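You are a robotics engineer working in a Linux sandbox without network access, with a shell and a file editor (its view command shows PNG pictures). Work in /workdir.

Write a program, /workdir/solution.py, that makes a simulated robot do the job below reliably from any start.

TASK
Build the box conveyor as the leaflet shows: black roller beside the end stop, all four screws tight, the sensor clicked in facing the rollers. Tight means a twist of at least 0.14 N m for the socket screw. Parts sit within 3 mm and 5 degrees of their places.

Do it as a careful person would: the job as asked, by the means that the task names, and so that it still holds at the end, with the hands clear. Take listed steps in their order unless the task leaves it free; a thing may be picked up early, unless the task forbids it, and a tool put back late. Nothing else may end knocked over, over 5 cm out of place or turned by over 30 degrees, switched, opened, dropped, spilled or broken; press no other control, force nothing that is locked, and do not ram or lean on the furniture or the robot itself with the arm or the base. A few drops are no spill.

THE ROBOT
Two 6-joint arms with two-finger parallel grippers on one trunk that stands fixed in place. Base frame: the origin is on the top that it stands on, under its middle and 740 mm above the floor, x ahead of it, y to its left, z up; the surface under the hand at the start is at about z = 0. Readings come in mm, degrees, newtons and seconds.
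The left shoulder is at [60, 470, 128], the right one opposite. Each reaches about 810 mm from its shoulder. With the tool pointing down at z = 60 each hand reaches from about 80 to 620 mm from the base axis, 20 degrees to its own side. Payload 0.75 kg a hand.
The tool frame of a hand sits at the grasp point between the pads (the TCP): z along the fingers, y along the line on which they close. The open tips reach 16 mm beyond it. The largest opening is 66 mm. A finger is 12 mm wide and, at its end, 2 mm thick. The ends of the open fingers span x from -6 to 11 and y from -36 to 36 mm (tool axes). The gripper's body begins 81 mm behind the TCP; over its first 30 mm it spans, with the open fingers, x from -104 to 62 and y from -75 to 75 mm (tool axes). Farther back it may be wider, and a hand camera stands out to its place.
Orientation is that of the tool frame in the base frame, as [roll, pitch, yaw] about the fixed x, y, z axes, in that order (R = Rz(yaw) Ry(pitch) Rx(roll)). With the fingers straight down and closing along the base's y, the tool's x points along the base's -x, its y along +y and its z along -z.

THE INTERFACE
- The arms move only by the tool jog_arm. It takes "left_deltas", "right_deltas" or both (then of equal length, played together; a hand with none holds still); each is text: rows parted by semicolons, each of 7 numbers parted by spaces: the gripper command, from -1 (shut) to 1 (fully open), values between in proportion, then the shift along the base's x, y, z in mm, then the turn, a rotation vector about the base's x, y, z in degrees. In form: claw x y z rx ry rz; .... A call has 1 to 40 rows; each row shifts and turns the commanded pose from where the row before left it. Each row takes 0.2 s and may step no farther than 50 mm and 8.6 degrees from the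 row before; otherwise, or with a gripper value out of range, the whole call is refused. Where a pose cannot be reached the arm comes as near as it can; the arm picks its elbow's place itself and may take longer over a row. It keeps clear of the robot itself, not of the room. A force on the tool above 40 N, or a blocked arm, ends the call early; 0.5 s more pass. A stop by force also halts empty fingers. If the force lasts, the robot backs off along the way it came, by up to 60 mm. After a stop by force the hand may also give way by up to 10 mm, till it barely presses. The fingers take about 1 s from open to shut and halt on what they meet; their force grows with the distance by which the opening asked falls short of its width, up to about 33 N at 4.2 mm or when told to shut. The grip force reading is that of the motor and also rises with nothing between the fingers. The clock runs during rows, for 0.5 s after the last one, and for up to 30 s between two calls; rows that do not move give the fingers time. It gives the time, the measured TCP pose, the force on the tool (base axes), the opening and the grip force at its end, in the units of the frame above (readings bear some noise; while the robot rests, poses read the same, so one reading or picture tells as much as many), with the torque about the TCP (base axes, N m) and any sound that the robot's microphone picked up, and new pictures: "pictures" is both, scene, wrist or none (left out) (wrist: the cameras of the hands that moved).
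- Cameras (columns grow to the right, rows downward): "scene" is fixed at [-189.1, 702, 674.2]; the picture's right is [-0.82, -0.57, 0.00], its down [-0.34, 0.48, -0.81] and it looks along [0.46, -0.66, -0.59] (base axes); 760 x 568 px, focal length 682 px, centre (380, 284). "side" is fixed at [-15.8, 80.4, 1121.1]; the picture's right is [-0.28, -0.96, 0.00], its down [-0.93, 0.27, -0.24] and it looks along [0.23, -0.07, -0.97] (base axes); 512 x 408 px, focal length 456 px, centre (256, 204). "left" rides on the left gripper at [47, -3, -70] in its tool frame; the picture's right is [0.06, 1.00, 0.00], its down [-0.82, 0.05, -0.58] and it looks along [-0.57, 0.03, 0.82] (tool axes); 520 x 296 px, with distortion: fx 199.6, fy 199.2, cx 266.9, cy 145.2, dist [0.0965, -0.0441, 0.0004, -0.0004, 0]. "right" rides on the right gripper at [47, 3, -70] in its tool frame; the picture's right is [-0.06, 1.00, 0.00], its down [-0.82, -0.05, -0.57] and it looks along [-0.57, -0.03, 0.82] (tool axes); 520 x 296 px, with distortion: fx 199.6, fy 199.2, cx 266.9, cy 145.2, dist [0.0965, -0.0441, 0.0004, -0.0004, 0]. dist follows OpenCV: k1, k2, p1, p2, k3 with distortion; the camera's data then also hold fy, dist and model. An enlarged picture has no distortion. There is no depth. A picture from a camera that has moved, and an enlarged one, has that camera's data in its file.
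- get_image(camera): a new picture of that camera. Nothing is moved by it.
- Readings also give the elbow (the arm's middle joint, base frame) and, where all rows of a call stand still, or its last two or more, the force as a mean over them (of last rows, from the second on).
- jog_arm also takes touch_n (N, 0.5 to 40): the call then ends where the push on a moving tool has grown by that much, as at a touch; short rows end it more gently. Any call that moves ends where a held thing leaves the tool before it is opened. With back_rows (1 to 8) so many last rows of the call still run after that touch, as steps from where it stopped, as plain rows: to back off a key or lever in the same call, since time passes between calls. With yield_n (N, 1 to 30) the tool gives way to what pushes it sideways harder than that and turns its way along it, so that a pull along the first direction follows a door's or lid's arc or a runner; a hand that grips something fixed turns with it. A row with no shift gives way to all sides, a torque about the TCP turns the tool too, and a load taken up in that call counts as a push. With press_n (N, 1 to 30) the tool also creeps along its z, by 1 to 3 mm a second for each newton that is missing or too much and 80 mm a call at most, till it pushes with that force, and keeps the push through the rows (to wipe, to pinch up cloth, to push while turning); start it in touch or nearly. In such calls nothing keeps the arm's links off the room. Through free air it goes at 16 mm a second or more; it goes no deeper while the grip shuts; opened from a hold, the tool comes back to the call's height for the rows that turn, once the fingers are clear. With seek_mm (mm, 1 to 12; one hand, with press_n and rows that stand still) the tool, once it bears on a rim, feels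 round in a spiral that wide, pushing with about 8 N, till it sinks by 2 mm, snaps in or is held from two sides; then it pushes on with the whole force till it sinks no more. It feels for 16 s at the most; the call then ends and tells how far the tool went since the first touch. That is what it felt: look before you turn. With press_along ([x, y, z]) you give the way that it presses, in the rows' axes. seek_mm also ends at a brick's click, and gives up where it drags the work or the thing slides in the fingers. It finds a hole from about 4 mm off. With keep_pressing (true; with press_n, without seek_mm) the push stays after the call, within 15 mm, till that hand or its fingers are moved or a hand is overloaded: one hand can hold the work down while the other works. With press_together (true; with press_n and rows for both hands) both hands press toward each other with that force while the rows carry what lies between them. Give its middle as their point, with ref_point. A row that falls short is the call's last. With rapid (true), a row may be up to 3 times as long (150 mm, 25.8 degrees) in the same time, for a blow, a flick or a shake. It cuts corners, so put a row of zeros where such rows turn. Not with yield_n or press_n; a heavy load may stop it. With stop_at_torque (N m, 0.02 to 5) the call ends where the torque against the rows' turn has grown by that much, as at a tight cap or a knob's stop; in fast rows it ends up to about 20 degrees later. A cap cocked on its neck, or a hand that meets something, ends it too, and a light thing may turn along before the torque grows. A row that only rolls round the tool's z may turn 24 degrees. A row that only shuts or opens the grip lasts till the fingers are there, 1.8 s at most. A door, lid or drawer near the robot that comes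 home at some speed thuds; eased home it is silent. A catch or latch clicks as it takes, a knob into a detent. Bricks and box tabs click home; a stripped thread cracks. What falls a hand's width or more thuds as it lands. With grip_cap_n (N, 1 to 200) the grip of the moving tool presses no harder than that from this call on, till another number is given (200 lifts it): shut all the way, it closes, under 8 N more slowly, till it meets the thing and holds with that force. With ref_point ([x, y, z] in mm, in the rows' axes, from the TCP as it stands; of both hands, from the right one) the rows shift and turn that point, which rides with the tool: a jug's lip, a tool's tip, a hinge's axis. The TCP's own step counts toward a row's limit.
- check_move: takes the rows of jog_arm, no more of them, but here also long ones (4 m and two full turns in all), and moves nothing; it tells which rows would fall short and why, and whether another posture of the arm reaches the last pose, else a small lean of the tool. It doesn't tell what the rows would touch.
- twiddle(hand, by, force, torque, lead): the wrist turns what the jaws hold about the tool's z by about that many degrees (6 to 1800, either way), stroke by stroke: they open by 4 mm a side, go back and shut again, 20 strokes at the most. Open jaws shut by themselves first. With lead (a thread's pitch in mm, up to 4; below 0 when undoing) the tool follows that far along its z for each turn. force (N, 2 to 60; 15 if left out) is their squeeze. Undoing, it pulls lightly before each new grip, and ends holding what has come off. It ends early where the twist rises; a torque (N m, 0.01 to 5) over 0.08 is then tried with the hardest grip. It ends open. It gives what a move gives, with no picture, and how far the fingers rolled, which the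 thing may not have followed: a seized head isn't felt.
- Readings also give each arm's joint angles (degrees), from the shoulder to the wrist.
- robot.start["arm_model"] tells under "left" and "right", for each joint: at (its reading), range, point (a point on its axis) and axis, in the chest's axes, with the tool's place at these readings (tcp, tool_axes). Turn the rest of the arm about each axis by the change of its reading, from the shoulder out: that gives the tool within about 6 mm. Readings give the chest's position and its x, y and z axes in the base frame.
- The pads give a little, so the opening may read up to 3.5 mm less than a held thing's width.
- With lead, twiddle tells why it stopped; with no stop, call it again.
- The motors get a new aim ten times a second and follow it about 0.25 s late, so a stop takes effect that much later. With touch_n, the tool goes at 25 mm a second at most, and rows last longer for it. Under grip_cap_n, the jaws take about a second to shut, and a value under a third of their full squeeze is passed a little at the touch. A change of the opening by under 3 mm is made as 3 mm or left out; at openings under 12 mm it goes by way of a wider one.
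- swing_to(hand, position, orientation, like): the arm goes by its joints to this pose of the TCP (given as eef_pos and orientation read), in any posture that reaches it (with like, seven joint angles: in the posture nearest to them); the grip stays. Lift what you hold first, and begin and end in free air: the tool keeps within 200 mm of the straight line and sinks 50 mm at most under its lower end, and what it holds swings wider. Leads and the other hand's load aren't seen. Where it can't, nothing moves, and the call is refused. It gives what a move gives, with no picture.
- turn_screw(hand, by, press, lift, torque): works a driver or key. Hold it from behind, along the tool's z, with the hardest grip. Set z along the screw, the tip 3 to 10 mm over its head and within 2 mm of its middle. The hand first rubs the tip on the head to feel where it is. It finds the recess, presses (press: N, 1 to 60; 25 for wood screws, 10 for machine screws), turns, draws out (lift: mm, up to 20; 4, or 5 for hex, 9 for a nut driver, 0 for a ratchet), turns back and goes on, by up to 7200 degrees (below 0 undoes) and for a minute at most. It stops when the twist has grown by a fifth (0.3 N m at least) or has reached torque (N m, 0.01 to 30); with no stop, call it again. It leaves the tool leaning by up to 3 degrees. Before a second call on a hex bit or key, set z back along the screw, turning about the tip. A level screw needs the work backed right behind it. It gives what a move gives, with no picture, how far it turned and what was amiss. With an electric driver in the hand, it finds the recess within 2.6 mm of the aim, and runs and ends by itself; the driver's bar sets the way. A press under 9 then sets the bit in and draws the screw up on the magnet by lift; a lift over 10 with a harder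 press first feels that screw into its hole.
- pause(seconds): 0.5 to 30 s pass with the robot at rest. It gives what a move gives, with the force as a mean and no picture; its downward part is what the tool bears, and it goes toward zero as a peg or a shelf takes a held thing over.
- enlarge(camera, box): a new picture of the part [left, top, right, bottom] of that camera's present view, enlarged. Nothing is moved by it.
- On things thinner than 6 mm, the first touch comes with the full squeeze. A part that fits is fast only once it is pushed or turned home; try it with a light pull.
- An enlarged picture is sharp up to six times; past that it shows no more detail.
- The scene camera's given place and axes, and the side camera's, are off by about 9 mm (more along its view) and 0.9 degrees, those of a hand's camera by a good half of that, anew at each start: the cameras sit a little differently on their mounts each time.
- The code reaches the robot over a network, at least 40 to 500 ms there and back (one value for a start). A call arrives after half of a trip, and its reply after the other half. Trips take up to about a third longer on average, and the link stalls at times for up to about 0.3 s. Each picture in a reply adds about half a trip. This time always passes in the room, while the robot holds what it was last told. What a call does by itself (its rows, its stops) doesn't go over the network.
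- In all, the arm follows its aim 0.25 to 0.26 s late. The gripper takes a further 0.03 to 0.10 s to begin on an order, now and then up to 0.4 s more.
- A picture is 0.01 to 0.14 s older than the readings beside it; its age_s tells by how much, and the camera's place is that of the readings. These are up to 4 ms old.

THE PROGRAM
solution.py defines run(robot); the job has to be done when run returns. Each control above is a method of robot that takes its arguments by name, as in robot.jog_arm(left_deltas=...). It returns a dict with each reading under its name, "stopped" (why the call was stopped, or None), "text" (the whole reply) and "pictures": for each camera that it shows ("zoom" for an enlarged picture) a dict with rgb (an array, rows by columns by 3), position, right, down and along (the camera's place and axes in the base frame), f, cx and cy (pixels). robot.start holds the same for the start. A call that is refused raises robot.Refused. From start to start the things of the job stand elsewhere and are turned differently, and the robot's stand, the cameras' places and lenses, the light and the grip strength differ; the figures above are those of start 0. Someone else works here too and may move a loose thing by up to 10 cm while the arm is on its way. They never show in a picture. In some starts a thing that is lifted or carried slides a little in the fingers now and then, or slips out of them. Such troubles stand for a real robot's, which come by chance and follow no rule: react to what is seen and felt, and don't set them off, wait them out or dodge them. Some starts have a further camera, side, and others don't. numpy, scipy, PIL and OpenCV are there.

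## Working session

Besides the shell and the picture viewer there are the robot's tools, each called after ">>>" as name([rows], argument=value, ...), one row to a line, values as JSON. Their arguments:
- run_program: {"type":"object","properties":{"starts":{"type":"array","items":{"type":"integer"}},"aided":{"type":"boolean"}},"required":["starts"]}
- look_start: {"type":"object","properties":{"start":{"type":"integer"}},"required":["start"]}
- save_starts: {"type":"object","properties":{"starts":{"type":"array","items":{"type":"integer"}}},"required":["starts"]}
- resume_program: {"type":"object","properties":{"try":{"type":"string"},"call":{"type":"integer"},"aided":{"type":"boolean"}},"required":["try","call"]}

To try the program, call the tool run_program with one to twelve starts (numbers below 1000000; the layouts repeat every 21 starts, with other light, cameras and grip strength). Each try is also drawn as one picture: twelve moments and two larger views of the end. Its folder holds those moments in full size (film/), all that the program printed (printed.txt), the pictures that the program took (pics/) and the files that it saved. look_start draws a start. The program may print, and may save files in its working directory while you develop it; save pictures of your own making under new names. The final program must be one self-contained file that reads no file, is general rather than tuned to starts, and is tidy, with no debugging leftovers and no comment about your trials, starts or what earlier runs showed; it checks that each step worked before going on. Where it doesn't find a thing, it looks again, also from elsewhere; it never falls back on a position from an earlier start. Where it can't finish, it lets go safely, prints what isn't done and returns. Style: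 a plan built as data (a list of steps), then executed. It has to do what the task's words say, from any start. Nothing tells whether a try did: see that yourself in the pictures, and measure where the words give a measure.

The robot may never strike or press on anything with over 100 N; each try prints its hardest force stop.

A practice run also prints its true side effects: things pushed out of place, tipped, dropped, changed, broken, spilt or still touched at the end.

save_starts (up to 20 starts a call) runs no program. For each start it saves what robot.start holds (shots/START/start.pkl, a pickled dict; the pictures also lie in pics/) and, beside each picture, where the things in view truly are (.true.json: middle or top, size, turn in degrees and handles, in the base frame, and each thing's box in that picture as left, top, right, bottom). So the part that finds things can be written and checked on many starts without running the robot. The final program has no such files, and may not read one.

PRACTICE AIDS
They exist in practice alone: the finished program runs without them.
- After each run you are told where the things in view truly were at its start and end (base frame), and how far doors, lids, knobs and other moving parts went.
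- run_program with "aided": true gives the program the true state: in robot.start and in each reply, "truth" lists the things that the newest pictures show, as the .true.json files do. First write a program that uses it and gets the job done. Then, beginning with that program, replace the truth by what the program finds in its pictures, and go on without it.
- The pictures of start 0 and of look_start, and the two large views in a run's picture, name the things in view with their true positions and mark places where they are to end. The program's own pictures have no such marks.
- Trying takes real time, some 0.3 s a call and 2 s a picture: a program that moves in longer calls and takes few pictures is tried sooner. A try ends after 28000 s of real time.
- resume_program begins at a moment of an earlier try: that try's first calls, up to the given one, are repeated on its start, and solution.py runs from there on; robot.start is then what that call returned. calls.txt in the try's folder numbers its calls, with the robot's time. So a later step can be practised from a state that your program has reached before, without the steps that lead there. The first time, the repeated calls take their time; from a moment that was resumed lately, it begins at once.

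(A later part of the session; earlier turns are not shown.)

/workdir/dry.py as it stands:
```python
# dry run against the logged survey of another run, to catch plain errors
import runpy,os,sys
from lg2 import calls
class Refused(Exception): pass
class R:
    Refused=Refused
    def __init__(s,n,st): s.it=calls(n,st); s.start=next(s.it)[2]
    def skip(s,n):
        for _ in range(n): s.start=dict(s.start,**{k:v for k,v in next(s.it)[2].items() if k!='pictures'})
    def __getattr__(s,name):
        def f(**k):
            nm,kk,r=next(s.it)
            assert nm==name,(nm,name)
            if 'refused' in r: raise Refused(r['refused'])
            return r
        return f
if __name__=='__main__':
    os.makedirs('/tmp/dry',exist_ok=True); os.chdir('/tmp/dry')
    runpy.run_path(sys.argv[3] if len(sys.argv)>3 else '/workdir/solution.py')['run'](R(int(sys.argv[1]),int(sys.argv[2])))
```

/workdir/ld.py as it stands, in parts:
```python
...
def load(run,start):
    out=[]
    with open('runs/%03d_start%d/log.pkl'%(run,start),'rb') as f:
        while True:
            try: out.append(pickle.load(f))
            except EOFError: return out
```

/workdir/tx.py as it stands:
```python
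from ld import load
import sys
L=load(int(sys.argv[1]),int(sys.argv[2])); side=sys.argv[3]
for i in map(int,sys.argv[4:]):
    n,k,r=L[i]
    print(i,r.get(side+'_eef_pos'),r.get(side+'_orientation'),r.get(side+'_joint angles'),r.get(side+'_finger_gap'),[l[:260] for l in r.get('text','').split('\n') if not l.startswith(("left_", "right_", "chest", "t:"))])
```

```bash
cd /workdir; sed -n 251,480p src/k_job.py; cat tail.py; cat mk.sh; cat body.py; cat rec.py; cat ed.py
```

```text
        arm.settle(aim(kind.above + 3), 0.8, 2)
        arm.slide(aim(kind.entry + 2), pace=6, free=False)
        probe, inside = kind.entry - 7, kind.entry - 4
        arm.slide(aim(probe), pace=4, free=False)
        for radius in (2.0, 3.5):
            if height() > inside:
                circle = [aim(probe, radius * np.cos(a), radius * np.sin(a)) for a in np.radians(np.arange(0, 406, 45))]
                arm.follow([arm.joints_for(T) for T in circle + [aim(probe)]], free=False)
        if height() < inside:
            arm.slide(aim(-4), pace=4, free=False)
            measure()
            if height() < kind.play:
                return self.accept(arm, self.let_go(arm), step)
        self.planner.failures[arm] += 1
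        arm.slide(aim(kind.above + 10))
        return False

    def seat(self, step):
        """One move towards seating a part; tells whether it is seated."""
        kind, world = step.kind, self.world
        goal, arm = world.frame.T @ step.seat, self.loaded()
        if arm:
            turned = self.landing(arm, goal) if arm.spot is None and arm.misses < 3 else None
            return self.lay_down(arm) if turned is None else self.insert(arm, step, turned)
        if world.missing(kind) and (self.lost or not world.of(kind)):
            self.hunt(kind)
        if not world.of(kind):
            raise Trouble(f"no {kind.name} is in sight")
        astray = [thing for thing in world.of(kind) if np.linalg.norm(thing.T[:3, 3] - goal[:3, 3]) < 30]
        for thing in astray[:1]:
            for _ in range(2):
                arm = self.approach(thing)
                if self.accept(arm, thing, step):
                    return True
            self.sight(arm, thing)
        return self.fetch(astray or world.of(kind))

    def reach_down(self, place, over, opening, yaws, pitches=(0,), roll=None):
        """Brings the handier arm over a place on the frame; gives it, and its pose with the fingers' ends there."""
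        options, solids = [], self.world.solids([self.world.frame])
        for arm, yaw, pitch in product(self.arms, yaws, pitches):
            T = shift(*place[:3, 3]) @ down(yaw, pitch) @ shift(z=-16)
            tools = np.array([self.world.frame.T @ raised(T, dz) for dz in (0, over)])
            cost = strain(arm, tools).mean() + 30 / max(room_for(arm, tools, opening, solids).min(), 0.1) + abs(pitch) / 4
            options.append((cost + (0 if roll is None else abs(arm.links.joints(tools[0])[5] - roll) / 10), arm, T))
        _, arm, T = min(options, key=lambda option: option[0])
        arm.open(opening)
        self.travel(arm, raised(self.world.frame.T @ T, over))
        return arm, T

    def gauge(self, arm, step):
        """How far the head of a screw that has been set stands over the rail."""
        frame, halfway = self.world.frame, raised(step.seat, 4)
        views = self.pictures(arm, np.vstack([corners for _, corners in SCREW.shape.placed(frame.T @ halfway)]))
        self.world.observe(views, frame)
        cover, blockers = spread(0.7, 0.7, 4, 2, 2, 0.01), self.world.blockers()
        fits = [refine(SCREW, views, frame.T @ halfway, cover, blockers, frame.T @ raised(step.seat, z)) for z in np.linspace(0, 8, 4)]
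        fit = max(fits, key=lambda f: f.score)
        if not fit.good:
            self.world.take_out(step.after)
            raise Trouble("the screw cannot be made out in its hole")
        return (inv(frame.T @ step.seat) @ fit.T)[2, 3]

    def tighten(self, step):
        """Turns a screw in with the fingers; tells whether its head is down and has taken more than the twist asked."""
        frame = self.world.frame
        arm, T = self.reach_down(step.seat @ shift(z=6), 25, 21, range(-180, 180, 10), roll=-145)
        self.gauge(arm, step)
        arm.settle(raised(frame.T @ T, 12), 0.7, 3)
        arm.slide(raised(frame.T @ T, -3), pace=4, free=False)
        rail, sinking = arm.reading[2, 3], 1.0
        arm.slide(raised(arm.tool, 16))

        def stroke(height, turns, pace, enough=np.inf):
            """Turns the head with the fingers' ends so high over the rail; gives the highest twists felt without rubbing on it."""
            nonlocal sinking
            goal = frame.T @ T @ shift(-1.0 if pace > 5 else -2.5)
            goal = raised(goal, rail + height + sinking - arm.calibration.reading_for(goal)[2, 3])
            arm.settle(raised(goal, 6), 0.7, 3)
            arm.slide(goal, pace=4, free=False)
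            arm.relax()
            arm.open(0)
            if abs(arm.gap - 11.7) > 2:
                raise Trouble("the fingers missed the screw's head")
            sinking += 0.6 * (rail + height - arm.reading[2, 3])
            twists, z0 = [], arm.reading[2, 3]
            while len(twists) < len(turns) and sum(felt > enough for felt in twists) < 2:
                twists.append(arm.roll(turns[len(twists)], pace))
            free = arm.reading[2, 3] > rail + 0.3
            note('  stroke', height, 'z', z0 - rail, arm.reading[2, 3] - rail, fmt(twists, 2))
            arm.open(21)
            arm.slide(raised(arm.tool, 14))
            arm.roll(-sum(turns[:len(twists)]))
            return np.sort(twists)[-3:].mean() * free

        proofs, seated = 0, False
        for _ in range(16):
            out = self.gauge(arm, step)
            if out > 1.3:
                stroke(out + 1.0, [145] * 2, 20)
            elif proofs == 2:
                return True
            elif seated:
                felt = stroke(1.4, [8] * 9, 3)
                proofs, seated = proofs + (felt > TIGHT + 0.02), felt > 0.1
            else:
                seated = stroke(2.0, [24] * 12, 12, TIGHT) > 0.11
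        return False

    def snapped(self):
        """Whether the sensor has been heard to snap in, and not to pop out since."""
        return [sound for sound in self.sounds if sound in ("snap", "pop")][-1:] == ["snap"]

    def click(self, step):
        """Grips the sensor low down and pushes it straight into its socket, harder and harder; tells whether it is fast."""
        if self.snapped():
            return True
        frame = self.world.frame
        arm, T = self.reach_down(step.seat @ shift(z=-3), BACK_OFF, 52, (90, -90), (0, 4, -4, 8, -8, 14, -14, 20, -20))
        self.world.observe(self.pictures(arm), frame)
        arm.slide(raised(frame.T @ T, 25))
        self.world.observe(self.pictures(arm), frame)
        goal = frame.T @ T @ shift(-2.0)
        arm.settle(raised(goal, 8), 0.7, 3)
        arm.slide(goal, pace=4)
        arm.relax()
        try:
            arm.open(0)
            if abs(arm.gap - 23) > 2:
                self.world.take_out(step.after)
                raise Trouble("the sensor does not stand in its socket")
            q = arm.q
            for force in (5, 9, 13, 17, 22):
                if not self.snapped():
                    arm.push(q, force)
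            arm.relax()
        finally:
            arm.open(52)
        arm.slide(raised(goal, BACK_OFF))
        return self.snapped()

    def clear_frame(self, step):
        """One move towards taking out what lies in the frame; tells whether it is empty."""
        if self.loaded():
            return self.lay_down(self.loaded())
        for thing in self.world.of(*PARTS):
            points = apply(inv(self.world.frame.T) @ thing.T, thing.kind.spine)
            if ((np.abs(points[:, 0] - 10) < 180) & (np.abs(points[:, 1]) < 70)).any():
                return self.fetch([thing], aside=True)
        return True

    def find_things(self, step):
        self.survey()
        return True

    def rest(self, step):
        for arm in self.arms:
            self.park(arm)
        return True

    def recover(self):
        """After trouble: finds out what the hands still hold, and gets them clear."""
        for arm in self.arms:
            if arm.part:
                arm.open(0)
                if not -5.5 < arm.gap - arm.hold.width < 4:
                    self.last_seen, self.lost, arm.part = arm.tool[:3, 3], True, None
                    arm.open(arm.hold.opening)
            elif arm.opening == 0:
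                arm.open(26)
            if arm.tool[2, 3] < 110:
                arm.slide(arm.links.drawn_in(raised(arm.tool, BACK_OFF), 0))

    def do(self, step):
        """Works at a step till it is done, or till it has been tried too often."""
        troubled, self.planner.failures = False, dict.fromkeys(self.arms, 0)
        for _ in range(20):
            try:
                if troubled:
                    troubled = self.recover()
                if step.after and step.after not in self.world.seated and not self.do(step.after):
                    break
                if step.action(self, step):
                    return True
            except (Trouble, self.robot.Refused) as trouble:
                print(f"{step.name}: {trouble}")
                troubled = True
        return False

    def put_away(self, step):
        """One move towards empty hands; tells whether they are empty."""
        arm = self.loaded()
        return self.lay_down(arm) if arm else True


class Step:
    """What to do, with which kind of part, where that belongs on the frame, and which step must have seated it."""

    def __init__(self, name, action, kind=None, seat=None, after=None):
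        self.name, self.action, self.kind, self.seat, self.after = name, action, kind, seat, after


def set_and_fasten(name, kind, seat, verb, action, depth):
    first = Step(f"set {name}", Job.seat, kind, raised(seat, depth))
    return first, Step(f"{verb} {name}", action, seat=seat, after=first)


HOLES = [shift(x, y, WALL_TOP + 8) for y in (RAIL_LINE, -RAIL_LINE) for x in (SCREW_AT, -SCREW_AT)]
PLAN = [
    Step("find the parts", Job.find_things),
    Step("clear the frame", Job.clear_frame),
    *[Step(f"seat steel roller {k + 1}", Job.seat, STEEL_ROLLER, shift(x, 0, 40) @ turn(z=90)) for k, x in enumerate(SLOTS[-2::-1])],
    Step("seat the black roller", Job.seat, BLACK_ROLLER, shift(SLOTS[-1], 0, 40) @ turn(z=90)),
    *[Step(f"seat rail {k + 1}", Job.seat, RAIL, shift(0, y, WALL_TOP + 7)) for k, y in enumerate((RAIL_LINE, -RAIL_LINE))],
    *[step for k, hole in enumerate(HOLES) for step in set_and_fasten(f"screw {k + 1}", SCREW, hole, "tighten", Job.tighten, 5)],
    Step("seat the end stop", Job.seat, END_STOP, shift(END_WALL, 0, END_WALL_TOP + 16) @ turn(z=90)),
    *set_and_fasten("the sensor", SENSOR, shift(*SOCKET, 66), "click in", Job.click, 1),
    Step("take the hands away", Job.rest),
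]
GIVING_UP = [Step("put down what is held", Job.put_away), PLAN[-1]]
def run(robot):
    job = Job(robot)
    for k, step in enumerate(PLAN):
        if not job.do(step):
            for last in GIVING_UP:
                job.do(last)
            print("Not done:", ", ".join(left.name for left in PLAN[k:]))
            return
    print("The conveyor is built.")
#!/bin/bash
# mk.sh [RUN START STEP [STOP [extra.py]]] : resume from the saved state before STEP;  mk.sh - - - STOP
cd /workdir
R=""; if [ -n "$1" ] && [ "$1" != "-" ]; then R=$(ls /workdir/runs/$(printf '%03d' $1)_start$2/state$(printf '%02d' $3)_*.pkl | head -1); echo $R; fi
(cat head.py; for f in src/*.py; do cat $f; echo; echo; done; cat rec.py; sed "s#RESUMEPATH#$R#; s#STOPAT#${4:-99}#" body.py; [ -n "$5" ] && cat $5) > solution.py; python3 -m py_compile solution.py
import io, os
RESUME = 'RESUMEPATH'
STOP = STOPAT
def _ids():
    return {k: v for k, v in globals().items() if isinstance(v, Kind) or (isinstance(v, type) and v.__module__ == Kind.__module__)} | {'PLAN%d' % k: s for k, s in enumerate(PLAN)}
def save_state(job, k, name):
    ids = {id(v): n for n, v in _ids().items()}; ids[id(job.robot)] = 'robot'
    class P(pickle.Pickler):
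        def persistent_id(s, o): return ids.get(id(o))
    with open(name, 'wb') as f: P(f).dump((k, job))
def load_state(name, robot):
    ids = dict(_ids(), robot=robot)
    class U(pickle.Unpickler):
        def persistent_load(s, n): return ids[n]
    return U(open(name, 'rb')).load()
CUR = {}
def spy(cls, name, after):
    f = getattr(cls, name)
    def g(self, *a, **k):
        r = f(self, *a, **k); after(self, r, *a, **k); return r
    setattr(cls, name, g)
def fmt(v, d=1): return ' '.join('%.*f' % (d, x) for x in v)
NAMES = {'black roller': 'brake roller', 'rail': 'guide rail', 'screw': 'socket screw', 'sensor': 'box sensor'}
def near(kind, T):
    c = [t['centre'] + [t['tilt']] for t in REC[0].truth if t['name'] == NAMES.get(kind.name, kind.name) and 'centre' in t]
    return min(c, key=lambda p: np.linalg.norm(p[:3] - T[:3, 3])) if c else None
def terr(kind, T):
    p = near(kind, T)
    return fmt(T[:3, 3] - p[:3]) if p else '-'
def where(arm):
    job, step = CUR['job'], CUR['step']
    if arm.part and step.kind is arm.part:
        S = job.world.frame.T @ step.seat; L = arm.load()
        if np.linalg.norm(L[:3, 3] - S[:3, 3]) < 70:
            e = apply(inv(job.world.frame.T), apply(L, arm.part.spine[[0, -1]])); h = apply(step.seat, arm.part.spine[[0, -1]])
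            d = min((e - h, e[::-1] - h), key=np.linalg.norm)
            return 'seat ' + fmt(d.mean(0)) + ' ends ' + fmt((d[1] - d[0]) / 2)
    return 'tool ' + fmt(arm.tool[:3, 3])
def seatpos():
    return fmt((CUR['job'].world.frame.T @ CUR['step'].seat)[:2, 3]) if CUR['step'].kind else ''
def instrument():
    spy(Arm, 'follow', lambda a, r, J, *x, **k: note('   move', a.side[0], where(a), 'miss', fmt(a.reading[:3, 3] - a.links.chain(J[-1])[1][:3, 3]), 'F', fmt(r[a.side + '_ft_force'], 0), r.get('heard') or ''))
    spy(Arm, 'push', lambda a, r, q, f: note('   push', f, fmt(a.reading[:3, 3]), a.sounds[-2:], near(SENSOR, a.tool)))
    spy(Arm, 'open', lambda a, r, o: note('   open', a.side[0], o, 'gap %.1f' % a.gap))
    spy(Job, 'measure', lambda j, r, a, *f: note('  measure', r, where(a), 'hold', fmt(untwist(inv(a.hold.T))), 'err', terr(a.part, a.load()), 'S', seatpos(), 'q', fmt(a.q[1:], 0), CUR['hand'], *CUR['fits'][-1:]))
    spy(World, 'confirm', lambda w, r, v, t, *x: note('  confirm', r, t.kind.name, fmt(t.T[:3, 3]), 'err', terr(t.kind, t.T), 'fits', *CUR['fits'][-1:]))
    spy(Job, 'gauge', lambda j, r, a, k, *x: note('  gauge', float(r), 'truth', near(SCREW, j.world.frame.T @ k.seat), 'fits', *CUR['fits'][-5:]))
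    spy(World, 'search', lambda w, r, v, k, *x: k in PARTS and note('  search', k.name, len(v), [fmt(t.T[:3, 3], 0) for t in w.of(k)]))
    spy(Planner, 'first_move', lambda p, m, *x, **k: m.arm and note(" plan", m.arm.side, m.thing.kind.name, fmt(m.thing.T[:3, 3]), 'cost %.0f' % m.cost, 'tilt %.0f' % np.degrees(np.arccos(-m.tool()[2, 2] * .99999)),
        'hold', fmt(untwist(inv(m.hold.T)), 0), 'open', m.hold.opening, 'spot', m.spot is not None and fmt(m.spot[:3, 3], 0)))
    f0 = refine; CUR['fits'] = []
    def refine2(kind, *a, **k):
        f = f0(kind, *a, **k); CUR['fits'] = CUR['fits'][-5:] + ['%s:%.2f/%d/%.1f' % (kind.name[:3], f.share, f.count, f.fill)]; return f
    globals()['refine'] = refine2
    globals()['print'] = lambda *a: note('!!', *a)
#EXTRA
def run(robot):
    robot = Rec(robot); REC.append(robot); instrument(); first = 0
    open('src.py', 'w').write(open(__file__).read())
    if RESUME:
        first, job = load_state(RESUME, robot)
    else: job = Job(robot)
    CUR['job'] = job; out = []
    try:
        for k, step in enumerate(PLAN):
            if k < first: continue
            if k >= STOP: break
            CUR['step'] = step; note('STEP', k, step.name); t0 = robot.t
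            if k: save_state(job, k, 'state%02d_%d.pkl' % (k, robot.n))
            ok = job.do(step); out.append('%d%s' % (robot.t - t0, '' if ok else 'FAIL'))
            if not ok: break
        else: k += 1
        save_state(job, k, 'state%02d_%d_end.pkl' % (k, robot.n))
    except Exception:
        note(traceback.format_exc()); out.append('EXC')
    import builtins; builtins.print(*out)


# ---- development only
import pickle, time, traceback
def _pack(r):
    r = dict(r)
    if r.get('pictures'):
        r['pictures'] = {c: dict(p, rgb=cv2.imencode('.png', p['rgb'])[1]) for c, p in r['pictures'].items()}
    return r
class Rec:
    def __init__(s, robot):
        s._r = robot; s.start = robot.start; s.Refused = robot.Refused; s._f = open('log.pkl', 'wb'); s.n = 0; s.t = 0; s.truth = []
        pickle.dump(('start', {}, _pack(robot.start)), s._f)
    def __getattr__(s, name):
        def call(**k):
            s.n += 1
            try: r = getattr(s._r, name)(**k)
            except s.Refused as e:
                pickle.dump((name, k, {'refused': str(e)}), s._f); s._f.flush(); note('REFUSED', name, e); raise
            pickle.dump((name, k, _pack(r)), s._f); s._f.flush(); s.t = r.get('t', s.t); s.truth = r.get('truth') or s.truth
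            return r
        return call
_N = []
def note(*a):
    np.set_printoptions(precision=2, suppress=True, linewidth=200)
    if not _N: _N.append(open('notes.txt', 'w'))
    __import__('builtins').print('%d %.0fs' % (REC[0].n, REC[0].t), *['%.2f' % v if isinstance(v, float) else v for v in a], file=_N[0], flush=True)
REC = []
import re
def sub(path, old, new, count=1):
    p='/workdir/src/'+path if not path.startswith('/') else path
    s=open(p).read()
    assert s.count(old)>=1, ('missing', path, old[:70])
    assert count!=1 or s.count(old)==1, ('many', path, old[:70])
    open(p,'w').write(s.replace(old,new))
def func(path, name, new, indent=4):
    """replace a def/class block by name"""
    p='/workdir/src/'+path
    s=open(p).read(); pad=' '*indent
    m=re.search(r'^%s(def|class) %s\b.*\n((%s .*|)\n)*'%(pad,name,pad),s+'\n',re.M)
    assert m, name
    old=m.group(0).rstrip('\n')
    import textwrap
    new=textwrap.indent(textwrap.dedent(new),pad)
    open(p,'w').write(s.replace(old,new.strip('\n')))
```

```bash
cd /workdir; grep -E 'STEP|stroke|gauge|!!' runs/026_start1/notes.txt | awk '/tighten screw 1/{f=1} /end stop/{f=0} f' | cut -c1-150 | sed 's/fits.*//' | head -90
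```

```text
448 647s STEP 12 tighten screw 1
453 660s   gauge 4.65 truth [372.0, -140.0, 63.0, 0] 
460 666s   gauge 3.10 truth [372.0, -140.0, 63.0, 0] 
468 678s   stroke 4.10 z 5.10 4.40 -0.02 0.02
473 684s   gauge 3.31 truth [372.0, -140.0, 62.0, 0] 
481 695s   stroke 4.31 z 5.70 5.00 0.00 0.01
486 701s   gauge 2.46 truth [372.0, -140.0, 61.0, 0] 
494 713s   stroke 3.46 z 0.30 0.20 0.10 0.10
499 719s   gauge 0.50 truth [372.0, -140.0, 60.0, 0] 
517 739s   stroke 2.00 z 2.30 1.20 0.07 -0.02 0.05 0.07 0.06 0.01 0.03 0.08 0.03 0.05 0.06 0.06
522 745s   gauge 0.66 truth [372.0, -140.0, 59.0, 0] 
540 765s   stroke 2.00 z 3.10 2.30 0.01 0.03 0.05 0.04 0.01 0.06 0.04 -0.00 0.07 -0.02 0.02 -0.02
545 771s   gauge -0.61 truth [372.0, -140.0, 58.0, 0] 
553 779s   stroke 2.00 z 1.50 1.60 0.16 0.19
558 783s   gauge -1.02 truth [372.0, -140.0, 58.0, 0] 
573 801s   stroke 1.40 z 0.30 1.20 0.13 0.15 0.19 0.19 0.30 0.29 0.18 0.21 0.19
578 806s   gauge -1.12 truth [372.0, -140.0, 58.0, 0] 
593 824s   stroke 1.40 z 1.40 2.10 0.14 0.18 0.24 0.23 0.31 0.31 0.25 0.24 0.18
598 829s   gauge -1.93 truth [372.0, -140.0, 58.0, 0] 
598 829s STEP 13 set screw 2
605 842s !! set screw 2: the screw is not where it was
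644 908s STEP 14 tighten screw 2
649 920s   gauge 4.46 truth [372.0, 110.0, 63.0, 0] 
656 927s   gauge 5.62 truth [372.0, 110.0, 63.0, 0] 
664 939s   stroke 6.62 z 6.50 5.70 -0.03 -0.02
669 945s   gauge 2.78 truth [372.0, 110.0, 62.0, 0] 
676 955s   stroke 3.78 z 4.10 3.10 -0.01 0.02
681 961s   gauge 3.13 truth [372.0, 110.0, 61.0, 0] 
689 973s   stroke 4.13 z 4.90 4.00 -0.02 0.05
694 979s   gauge 1.35 truth [372.0, 110.0, 60.0, 0] 
702 991s   stroke 2.35 z 0.10 0.50 0.08 0.03
707 997s   gauge 1.56 truth [372.0, 110.0, 59.0, 0] 
713 1006s   stroke 2.56 z 2.20 1.10 0.02 0.07
718 1012s   gauge 0.21 truth [372.0, 110.0, 58.0, 0] 
728 1024s !! tighten screw 2: the left arm was stopped: stopped in row 2 (left hand): the held thing left the tool; the commanded pose is now the meas
734 1032s   gauge 0.71 truth [372.0, 110.0, 58.0, 0] 
741 1039s   gauge -0.09 truth [372.0, 110.0, 58.0, 0] 
751 1051s !! tighten screw 2: the left arm was stopped: stopped in row 2 (left hand): the held thing left the tool; the commanded pose is now the meas
757 1059s   gauge 0.64 truth [372.0, 110.0, 58.0, 0] 
764 1066s   gauge 0.00 truth [372.0, 110.0, 58.0, 0] 
775 1078s !! tighten screw 2: the left arm was stopped: stopped in row 1 (left hand): the held thing left the tool; the commanded pose is now the meas
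781 1086s   gauge 0.19 truth [372.0, 110.0, 58.0, 0] 
788 1093s   gauge 0.05 truth [372.0, 110.0, 58.0, 0] 
796 1102s !! tighten screw 2: the left arm was stopped: stopped in row 2 (left hand): the held thing left the tool; the commanded pose is now the meas
802 1109s   gauge 0.06 truth [372.0, 110.0, 58.0, 0] 
809 1116s   gauge -0.43 truth [372.0, 110.0, 58.0, 0] 
817 1125s !! tighten screw 2: the left arm was stopped: stopped in row 1 (left hand): the held thing left the tool; the commanded pose is now the meas
823 1131s   gauge 0.34 truth [372.0, 110.0, 58.0, 0] 
830 1137s   gauge -0.28 truth [372.0, 110.0, 58.0, 0] 
839 1148s !! tighten screw 2: the left arm was stopped: stopped in row 2 (left hand): the held thing left the tool; the commanded pose is now the meas
845 1156s   gauge 0.02 truth [372.0, 110.0, 58.0, 0] 
852 1163s   gauge 0.04 truth [372.0, 110.0, 58.0, 0] 
863 1175s !! tighten screw 2: the left arm was stopped: stopped in row 1 (left hand): the held thing left the tool; the commanded pose is now the meas
869 1183s   gauge 0.05 truth [372.0, 110.0, 58.0, 0] 
876 1190s   gauge -0.04 truth [372.0, 110.0, 58.0, 0] 
886 1201s !! tighten screw 2: the left arm was stopped: stopped in row 2 (left hand): the held thing left the tool; the commanded pose is now the meas
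892 1210s   gauge 0.65 truth [372.0, 110.0, 58.0, 0] 
899 1216s   gauge -0.59 truth [372.0, 110.0, 58.0, 0] 
907 1225s   stroke 2.00 z 0.40 0.60 0.24 0.20
912 1229s   gauge 0.15 truth [372.0, 110.0, 58.0, 0] 
927 1247s   stroke 1.40 z 2.80 3.30 0.36 0.32 0.22 0.19 0.12 0.03 -0.04 0.33 0.30
932 1251s   gauge 0.14 truth [372.0, 110.0, 58.0, 0] 
947 1269s   stroke 1.40 z 3.00 3.70 0.35 0.27 0.22 0.14 0.09 0.05 -0.02 0.20 0.34
952 1273s   gauge 0.22 truth [372.0, 110.0, 58.0, 0] 
952 1273s STEP 15 set screw 3
1013 1382s STEP 16 tighten screw 3
1017 1393s   gauge 3.37 truth [234.0, -140.0, 63.0, 0] 
1024 1399s   gauge 4.37 truth [234.0, -140.0, 63.0, 0] 
1032 1410s   stroke 5.37 z 4.90 3.90 0.02 0.05
1037 1417s   gauge 2.76 truth [234.0, -140.0, 62.0, 0] 
1045 1429s   stroke 3.76 z 4.00 3.30 -0.03 0.07
1050 1435s   gauge 1.68 truth [234.0, -140.0, 61.0, 0] 
1058 1446s   stroke 2.68 z 3.40 2.90 0.03 0.09
1063 1452s   gauge 1.31 truth [234.0, -140.0, 60.0, 0] 
1071 1463s   stroke 2.31 z 3.20 2.40 -0.01 0.06
1076 1470s   gauge 0.31 truth [234.0, -140.0, 59.0, 0] 
1092 1487s   stroke 2.00 z 1.70 1.10 -0.00 0.10 0.03 -0.02 0.03 0.02 0.07 0.09 0.09 0.10 0.08 0.11
1097 1494s   gauge -1.28 truth [234.0, -140.0, 58.0, 0] 
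1112 1510s   stroke 2.00 z 1.20 1.10 0.03 0.02 0.08 0.11 0.20 0.08 0.07 0.01 0.18
1117 1515s   gauge -0.92 truth [234.0, -140.0, 58.0, 0] 
1132 1533s   stroke 1.40 z 3.00 3.80 0.38 0.35 0.32 0.15 0.11 0.10 -0.00 0.12 0.33
1137 1537s   gauge -1.51 truth [234.0, -140.0, 58.0, 0] 
1150 1553s   stroke 1.40 z 0.10 1.10 0.23 0.22 0.33 0.23 0.13 0.22 0.21 0.20 0.16
1155 1558s   gauge -0.97 truth [234.0, -140.0, 58.0, 0] 
1155 1558s STEP 17 set screw 4
1186 1606s STEP 18 tighten screw 4
1191 1618s   gauge 5.56 truth [234.0, 110.0, 63.0, 0] 
1198 1625s   gauge 5.39 truth [234.0, 110.0, 63.0, 0] 
1206 1636s   stroke 6.39 z 5.40 4.40 0.00 0.04
1211 1642s   gauge 4.52 truth [234.0, 110.0, 62.0, 0] 
```

```bash
cd /workdir; cat q10.py; python3 q10.py 2>&1 | head -50; cat ld.py; cat nt.sh
```

```text
from ld import load
import sys,numpy as np
from scipy.spatial.transform import Rotation
L=load(int(sys.argv[1]),int(sys.argv[2]))
for i,(n,k,r) in enumerate(L):
    if 'left the tool' in r.get('text','') and i>400:
        side='left' if 'left_deltas' in k else 'right'
        j=i
        while L[j-1][0]=='jog_arm' and L[j-1][1].get(side+'_deltas','').startswith('-1'): j-=1
        print(i,' | '.join('%.1f %.1f %.2f %d'%(L[m][2][side+'_eef_pos'][2],L[m][2][side+'_finger_gap'],L[m][2][side+'_wrist_torque'][2],L[m][2][side+'_joint angles'][6]) for m in range(j,i+1)))
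Traceback (most recent call last):
  File "/workdir/q10.py", line 4, in <module>
    L=load(int(sys.argv[1]),int(sys.argv[2]))
               ~~~~~~~~^^^
IndexError: list index out of range
import pickle
def load(run,start):
    out=[]
    with open('runs/%03d_start%d/log.pkl'%(run,start),'rb') as f:
        while True:
            try: out.append(pickle.load(f))
            except EOFError: return out
#!/bin/bash
# nt.sh RUN START STEP [m]
f=$(printf 'runs/%03d_start%d/notes.txt' $1 $2)
awk -v s=$3 '/ STEP /{on=($4==s)} on' $f | { if [ -z "$4" ]; then grep -v '   move\|search\|   open'; else grep -v search; fi; } | cut -c1-${W:-170}
```

```bash
cd /workdir; python3 q10.py 26 1; echo; python3 q10.py 26 8; grep -E 'STEP|stroke|gauge|!!' runs/026_start8/notes.txt | awk '/tighten screw 1/{f=1} /end stop/{f=0} f' | grep -v gauge | cut -c1-130 | head -60; python3 tx.py 26 1 left 728 | head -20
```

```text
728 81.2 12.0 0.03 154 | 81.2 12.2 0.15 131 | 81.6 10.5 0.08 107 | 81.6 7.2 -0.05 82 | 81.8 0.0 0.01 58
751 79.4 11.7 0.02 154 | 79.3 12.1 0.23 131 | 79.1 10.0 0.10 107 | 78.9 6.0 0.05 82 | 79.5 0.0 -0.04 59
775 78.7 11.4 -0.02 153 | 78.8 12.0 0.27 130 | 78.9 10.1 -0.03 106 | 78.9 6.6 0.00 82 | 79.1 1.2 0.05 58 | 79.3 0.0 -0.07 55
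796 80.3 11.4 0.03 153 | 80.4 11.4 -0.04 130 | 80.4 0.0 0.02 106
817 81.4 10.7 0.02 153 | 82.8 7.8 -0.03 130 | 83.4 0.0 -0.02 127
839 81.9 10.5 0.08 153 | 81.9 11.8 0.30 130 | 81.7 9.9 0.11 106 | 82.0 0.0 0.00 81
863 79.6 11.4 -0.04 153 | 79.8 12.0 0.25 130 | 79.7 10.4 -0.06 105 | 80.0 6.5 -0.14 81 | 79.9 0.7 0.06 58 | 80.2 0.0 0.00 56
886 80.3 11.4 -0.02 153 | 80.4 12.0 0.21 130 | 80.1 10.4 -0.02 105 | 80.3 6.6 -0.11 81 | 80.2 0.0 -0.01 57

402 36.1 26.2 0.18 -49 | 75.9 26.2 0.42 -48 | 118.9 0.0 0.01 -41
744 80.3 12.2 -0.02 147 | 80.5 12.2 0.12 123 | 80.3 11.6 0.13 100 | 80.6 12.2 0.15 76 | 80.6 11.9 0.10 52 | 80.6 11.9 0.07 28 | 80.4 11.9 0.07 3 | 80.6 11.6 0.13 -20 | 79.8 5.8 -0.01 -44 | 80.6 0.0 0.02 -68
936 80.8 12.2 -0.02 -141 | 81.0 12.2 0.05 -117 | 80.8 12.2 0.11 -93 | 81.4 12.2 0.04 -69 | 82.1 10.5 0.19 -46 | 82.2 11.9 0.12 -21 | 82.3 8.2 0.13 2 | 82.4 0.0 0.00 26
474 677s STEP 12 tighten screw 1
491 697s   stroke 6.30 z 6.20 6.00 0.05 0.01
504 715s   stroke 4.87 z 4.10 4.70 0.03 0.05
517 733s   stroke 3.28 z 4.40 4.00 0.00 0.04
540 759s   stroke 2.00 z 2.30 2.00 0.03 0.08 0.05 0.09 0.05 -0.00 0.08 0.10 0.05 0.04 0.06 0.03
563 785s   stroke 2.00 z 2.00 1.70 0.03 0.04 0.08 0.04 0.04 0.11 0.08 0.03 0.07 0.04 0.01 0.01
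578 803s   stroke 2.00 z 1.20 1.60 0.03 0.12 0.12 0.19 0.07 0.14
598 826s   stroke 1.40 z 4.10 5.10 0.00 0.12 0.29 0.25 0.23 0.23 0.22 0.09 0.10
616 847s   stroke 1.40 z 0.30 0.90 0.05 0.07 0.13 0.16 0.20 0.18 0.20 0.16 0.17
621 850s STEP 13 set screw 2
652 895s STEP 14 tighten screw 2
672 927s   stroke 6.96 z 6.60 6.30 -0.02 -0.00
685 945s   stroke 4.79 z 5.70 5.00 -0.02 0.04
698 963s   stroke 4.18 z 3.90 3.40 0.07 0.04
711 980s   stroke 3.50 z 2.90 2.30 0.06 0.04
724 999s   stroke 3.03 z 2.50 1.90 0.04 0.03
744 1022s !! tighten screw 2: the left arm was stopped: stopped in row 2 (left hand): the held thing left the tool; the commanded 
768 1054s   stroke 2.00 z 2.40 4.20 0.12 0.08 0.18 -0.00 0.21
786 1075s   stroke 1.40 z 0.50 1.50 0.20 0.22 0.12 0.13 0.17 0.19 0.13 0.18 0.21
805 1096s   stroke 1.40 z 1.70 2.90 0.14 0.15 0.23 0.13 0.15 0.16 0.14 0.16 0.19
810 1100s STEP 15 set screw 3
841 1148s STEP 16 tighten screw 3
860 1172s   stroke 5.66 z 6.40 6.80 -0.01 0.08
873 1190s   stroke 4.85 z 4.30 4.30 0.03 0.08
886 1208s   stroke 3.10 z 2.20 1.70 0.06 0.07
897 1223s   stroke 2.36 z 2.00 1.60 -0.01 0.09
918 1247s   stroke 2.00 z 0.70 0.70 -0.01 0.07 0.02 0.03 -0.00 0.00 0.01 -0.01 0.05 0.12 -0.02 0.01
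936 1268s !! tighten screw 3: the right arm was stopped: stopped in row 2 (right hand): the held thing left the tool; the commande
954 1292s   stroke 2.00 z 2.30 2.20 0.15 0.17
974 1314s   stroke 1.40 z 1.00 2.90 0.10 0.18 0.14 0.19 0.18 0.20 0.36 0.40 0.27
994 1336s   stroke 1.40 z 1.20 2.70 0.19 0.13 0.12 0.20 0.12 0.20 0.24 0.37 0.19
999 1340s STEP 17 set screw 4
1065 1435s STEP 18 tighten screw 4
1085 1466s   stroke 5.55 z 6.20 5.50 0.09 0.11
1098 1484s   stroke 4.43 z 4.60 3.60 0.08 -0.02
1109 1500s   stroke 3.75 z 4.50 3.60 0.07 0.05
1132 1526s   stroke 2.00 z 2.60 3.10 0.13 0.05 0.04 -0.00 -0.03 0.01 -0.00 0.06 0.10 0.09 0.04 -0.01
1155 1553s   stroke 2.00 z 0.60 0.10 0.04 0.08 0.03 0.00 0.12 -0.03 0.02 0.10 0.11 0.08 -0.02 0.11
1169 1569s   stroke 2.00 z 3.10 4.40 0.19 0.01 0.27
1189 1592s   stroke 1.40 z 2.60 3.80 0.16 0.19 0.18 0.20 0.07 -0.01 0.11 0.04 0.32
1209 1615s   stroke 1.40 z 0.50 2.40 0.17 0.24 0.28 0.21 0.13 0.06 0.11 0.11 0.13
728 [366.3, 110.9, 81.8] [176.0, 0.9, -173.0] [50.7, 28.1, 0.0, 78.1, -2.9, 76.7, 58.4] 0.0 ["left joints allow a turn about the tool's z of: [230.0, -110.0]", 'stopped in row 2 (left hand): the held thing left the tool; the commanded pose is now the measured one']
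```

```bash
cd /workdir; cat > q11.py <<'E'
from ld import load
import sys,numpy as np
for run,st in ((26,1),(26,8)):
    L=load(run,st); out={}
    for i,(n,k,r) in enumerate(L):
        if n!='jog_arm' or 'refused' in r: continue
        side='left' if 'left_deltas' in k else 'right'
        rows=np.array([[float(v) for v in s.split()] for s in k[side+'_deltas'].split(';')])
        if np.abs(rows[:,1:4]).max()==0 and np.abs(rows[:,6]).max()>1:
            key=(side,'shut' if rows[0,0]<-0.99 else 'open',int(np.sign(rows[0,6])),len(rows)>4)
            out.setdefault(key,[]).append(r[side+'_wrist_torque'][2])
    for k,v in sorted(out.items()): print(st,k,len(v),'%.3f %.3f'%(np.mean(v),np.std(v)))
E
python3 q11.py; ls runs/026_start1 | head -50; cat runs/026_start1/printed.txt | head
```

```text
1 ('left', 'open', 1, False) 5 0.002 0.023
1 ('left', 'open', 1, True) 11 -0.009 0.029
1 ('left', 'shut', -1, False) 71 0.137 0.133
1 ('left', 'shut', -1, True) 20 0.006 0.040
1 ('right', 'open', 1, False) 5 -0.008 0.012
1 ('right', 'open', 1, True) 11 -0.015 0.033
1 ('right', 'shut', -1, False) 83 0.125 0.103
1 ('right', 'shut', -1, True) 14 0.035 0.042
8 ('left', 'open', 1, False) 5 0.014 0.050
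8 ('left', 'open', 1, True) 11 0.015 0.040
8 ('left', 'shut', -1, False) 77 0.107 0.088
8 ('left', 'shut', -1, True) 16 0.028 0.043
8 ('right', 'open', 1, False) 5 -0.028 0.038
8 ('right', 'open', 1, True) 11 -0.007 0.033
8 ('right', 'shut', -1, False) 87 0.113 0.089
8 ('right', 'shut', -1, True) 14 0.051 0.033
calls.txt
film
film.png
log.pkl
notes.txt
pics
printed.txt
solution.py
src.py
state01_46.pkl
state02_72.pkl
state03_109.pkl
state04_143.pkl
state05_175.pkl
state06_208.pkl
state07_241.pkl
state08_274.pkl
state09_329.pkl
state10_360.pkl
state11_414.pkl
state12_448.pkl
state13_598.pkl
state14_644.pkl
state15_952.pkl
state16_1013.pkl
state17_1155.pkl
state18_1186.pkl
state19_1315.pkl
state20_1349.pkl
state20_1389_end.pkl
90 60 45 39 42 39 39 32 86 41 76 53 181 78 365 109 175 47 162 49 87FAIL
```

```bash
cd /workdir; cat rp.py; cat fv.py; W=200 ./nt.sh 26 8 9 | head -40;  W=200 ./nt.sh 26 8 10 | head -20
```

```text
# replay a run with its own source (from the last saved state before the first wanted call); dump the refine calls at the wanted call numbers
import sys,os,re,glob,pickle,numpy as np
from dry import R
from lg2 import rdir
class Done(BaseException): pass
n,st=int(sys.argv[1]),int(sys.argv[2]); want=[tuple(map(int,(a.split('-')*2)[:2])) for a in sys.argv[3:]]
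os.makedirs('/tmp/dry%d'%st,exist_ok=True); os.chdir('/tmp/dry%d'%st)
G={'__name__':'sol','__file__':rdir(n,st)+'/src.py'}; exec(compile(open(G['__file__']).read(),'src.py','exec'),G)
states=[(int(re.findall(r'_(\d+)\.pkl',f)[0]),f) for f in glob.glob(rdir(n,st)+'/state*.pkl') if 'end' not in f]
states=sorted(s for s in states if s[0]<min(a for a,b in want)); robot=R(n,st); base=0
if states: base,G['RESUME']=states[-1]; robot.skip(base)
f0=G['refine']; out=[]; only=os.environ.get('KIND')
def refine(kind,views,guess,cover,blockers,start=None,**k):
    f=f0(kind,views,guess,cover,blockers,start,**k); c=G['REC'][0].n+base
    if c>max(b for a,b in want): raise Done
    if any(a<=c<=b for a,b in want) and (not only or kind.name.startswith(only)) and len(views)<=int(os.environ.get('NV',9)) and (not os.environ.get('ZOOM') or views[-1].f>300):
        out.append(dict(call=c,kind=kind.name,length=kind.length,fuzz=kind.shape.fuzz,rows=list(kind.shape.rows),solids=list(kind.shape.solids),guess=guess,cover=cover,blockers=blockers,start=start,T=f.T,share=f.share,count=f.count,fill=f.fill,truth=G['REC'][0].truth,
            views=[dict(rgb=v.rgb.astype(np.float16),f=v.f,centre=v.centre,T=v.T,blind=v.blind,tool=v.tool) for v in views]))
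    return f
G['refine']=refine; G['save_state']=lambda *a:None
try: G['run'](robot)
except Done: pass
pickle.dump(out,open(os.environ.get('OUT','/workdir/fits.pkl'),'wb')); print([(i,o['call'],o['kind'][:3],round(float(o['share']),2)) for i,o in enumerate(out)][:60])
from dev import *
def load_fits(f='/workdir/fits.pkl'):
    F=pickle.load(open(f,'rb'))
    for o in F:
        vs=[]
        for d in o['views']:
            v=View(dict(rgb=d['rgb'].astype(np.float32),f=d['f'],cx=d['centre'][0]+.5,cy=d['centre'][1]+.5),d['T']); v.blind=d['blind']; v.tool=d['tool']; vs.append(v)
        o['views']=vs; o['shape']=Shape(o.get('fuzz',.12)); o['shape'].rows=o['rows']; o['shape'].solids=o['solids']
        o['K']={(k.name,round(k.length)):k for k in LARGE+(SCREW,)}.get((o['kind'],round(o['length'])))
    return F
def show(F,idx,out='/workdir/v/a.png',cols=3,gain=1.0):
    ims=[];lab=[]
    for i in idx:
        o=F[i]
        for v in o['views']:
            img=np.clip(v.rgb[...,::-1]*gain,0,255).astype(np.uint8); img[v.blind]=img[v.blind]//2+(30,0,0)
            im=draw(v,[(o['shape'],o['T']),(o['shape'],o['guess'])][::-1],1,o['blockers'],img)
            k=min(520/im.shape[1],300/im.shape[0]); ims.append(im if k>=1 else cv2.resize(im,None,fx=k,fy=k,interpolation=cv2.INTER_AREA)); lab.append('%d c%d %s %.2f'%(i,o['call'],o['kind'],o['share']))
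    mont(ims,out,cols,1,lab)
if __name__=='__main__':
    import sys; F=load_fits(); show(F,list(map(int,sys.argv[1:])) or range(len(F)))
284 409s STEP 9 seat rail 1
284 409s  plan left rail 491.7 70.5 20.7 cost 5 tilt 24 hold 9 0 19 0 156 0 open 41 spot False
287 417s   confirm True rail 492.1 76.2 24.2 err -2.9 14.2 5.2 fits rai:0.84/224/1.0
289 419s   confirm True rail 492.0 76.1 24.2 err -3.0 14.1 5.2 fits rai:0.83/154/1.0
299 429s   measure True seat -2.1 -0.8 26.3 ends -0.0 -0.2 -3.4 hold 7.6 0.2 21.1 -0.2 155.1 0.2 err -3.0 11.5 1.3 S 368.9 40.4 q 34 76 -15 50 -131 0.83/276 fra:0.81/266/1.0
303 431s   measure True seat 0.5 -0.9 10.6 ends -0.0 -1.0 -0.8 hold 8.1 -0.0 21.4 -0.2 154.9 0.1 err -3.0 10.9 0.6 S 368.9 40.4 q 35 78 -17 46 -129 0.83/270 fra:0.82/298/1.0
314 446s   measure True seat -2.5 -0.2 29.7 ends -0.0 1.1 -3.0 hold 7.4 0.4 20.8 0.1 154.5 0.1 err -3.4 12.0 -0.3 S 368.9 40.5 q 33 77 -16 49 -131 0.83/276 fra:0.79/217/1.0
318 448s   measure True seat 0.0 -0.3 10.7 ends -0.0 -0.0 -1.6 hold 7.3 0.1 21.7 0.1 154.2 0.2 err -3.5 11.5 0.7 S 368.8 40.5 q 34 78 -18 46 -128 0.82/271 fra:0.83/220/1.0
327 462s   measure True seat -0.3 -0.1 30.5 ends -0.0 -0.7 -2.6 hold 7.5 0.2 20.4 0.2 153.6 0.2 err -3.3 11.8 -0.5 S 368.8 40.5 q 33 77 -17 49 -129 0.82/276 fra:0.80/200/1.0
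331 464s   measure True seat -0.3 0.6 10.0 ends -0.0 0.4 -2.5 hold 7.7 0.2 21.1 0.3 153.2 0.3 err -3.6 11.8 0.1 S 368.8 40.5 q 34 79 -18 45 -127 0.82/268 fra:0.81/140/1.0
339 479s   measure True seat -1.0 0.1 17.4 ends -0.0 -0.4 -1.3 hold 7.5 0.4 20.3 0.2 152.7 0.2 err -4.2 11.5 0.4 S 368.8 40.5 q 34 79 -19 45 -126 0.85/128 fra:0.78/139/1.0
342 490s   measure True tool 99.9 99.3 267.3 hold 6.7 -0.6 21.1 0.3 153.3 0.1 err -2.6 -6.5 -2.7 S 368.8 40.6 q 34 45 -3 124 -14 0.86/128 fra:0.84/135/1.0
349 503s   confirm False rail 97.6 100.7 120.3 err -4.4 0.7 113.3 fits rai:0.58/141/0.8
349 503s !! seat rail 1: the rail is not where it was
354 518s  plan right rail 98.3 101.1 7.0 cost 8 tilt 24 hold 0 0 20 0 156 0 open 41 spot False
358 531s   confirm True rail 96.9 100.5 7.0 err -5.1 0.5 -0.0 fits rai:0.88/152/1.0
360 532s   confirm True rail 97.0 100.5 6.9 err -5.0 0.5 -0.1 fits rai:0.88/154/1.0
370 544s   measure True seat 1.4 1.2 23.9 ends -0.0 0.0 0.8 hold -1.4 -0.4 19.2 -0.3 156.3 -0.1 err -2.1 6.2 0.9 S 368.8 40.6 q 48 51 15 64 142 0.87/269 fra:0.86/94/1.0
374 546s   measure True seat 0.0 -0.5 13.1 ends -0.0 -0.3 1.9 hold -0.3 -0.1 18.3 -0.2 156.1 -0.1 err -2.7 6.5 0.1 S 368.8 40.6 q 49 52 15 63 141 0.86/264 fra:0.85/89/1.0
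382 552s   measure True seat -1.0 0.1 -0.0 ends -0.0 0.3 0.8 hold -0.4 0.2 17.9 0.0 155.5 -0.2 err -3.1 6.6 0.0 S 368.8 40.6 q 50 55 16 59 140 0.87/265 fra:0.87/212/1.0
386 557s    home 0.87 153 1.0 -0.7 -0.3 0.2 0.0 0.2 0.1 score 49 41 50 50
386 557s STEP 10 seat rail 2
386 557s  plan left rail 433.7 71.7 17.7 cost 5 tilt 13 hold 2 0 17 -0 -168 -0 open 41 spot False
391 569s   confirm True rail 431.4 71.8 21.1 err -3.6 7.8 2.1 fits rai:0.86/362/1.0
394 572s   confirm True rail 432.0 72.8 21.9 err -3.0 8.8 2.9 fits rai:0.86/372/1.0
402 586s !! seat rail 2: the left arm was stopped: stopped in row 7 (left hand): the held thing left the tool; the commanded pose is now the measured one
409 599s  plan left rail 477.3 119.3 19.0 cost 4 tilt 13 hold 2 0 17 -0 -168 -0 open 41 spot False
413 605s   confirm True rail 476.2 119.8 21.9 err -4.8 8.8 2.9 fits rai:0.88/366/1.0
416 607s   confirm True rail 476.0 119.4 21.7 err -5.0 8.4 2.7 fits rai:0.88/263/1.0
427 620s   measure True seat 0.5 -2.1 27.3 ends -0.0 -1.5 0.8 hold 2.0 -0.1 18.9 0.4 -168.2 -0.7 err -3.1 1.4 -2.0 S 231.1 38.0 q 28 82 -3 56 24 0.88/294 fra:0.85/259/1.0
431 622s   measure True seat 0.4 -0.4 10.7 ends -0.0 0.1 -0.6 hold 2.0 -0.4 19.0 0.3 -168.1 -1.0 err -2.3 2.6 -1.6 S 231.1 38.0 q 29 83 -1 53 24 0.87/330 fra:0.84/162/1.0
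439 629s   measure True seat 0.3 0.2 -1.1 ends -0.0 -0.0 0.6 hold 2.1 -0.2 18.2 0.3 -168.4 -1.5 err -2.8 2.7 -1.3 S 231.0 37.9 q 30 85 -1 51 24 0.86/346 fra:0.85/252/1.0
444 633s    home 0.87 246 1.0 -0.3 -0.1 -0.1 0.0 0.2 0.1 score 79 78 79 80
```

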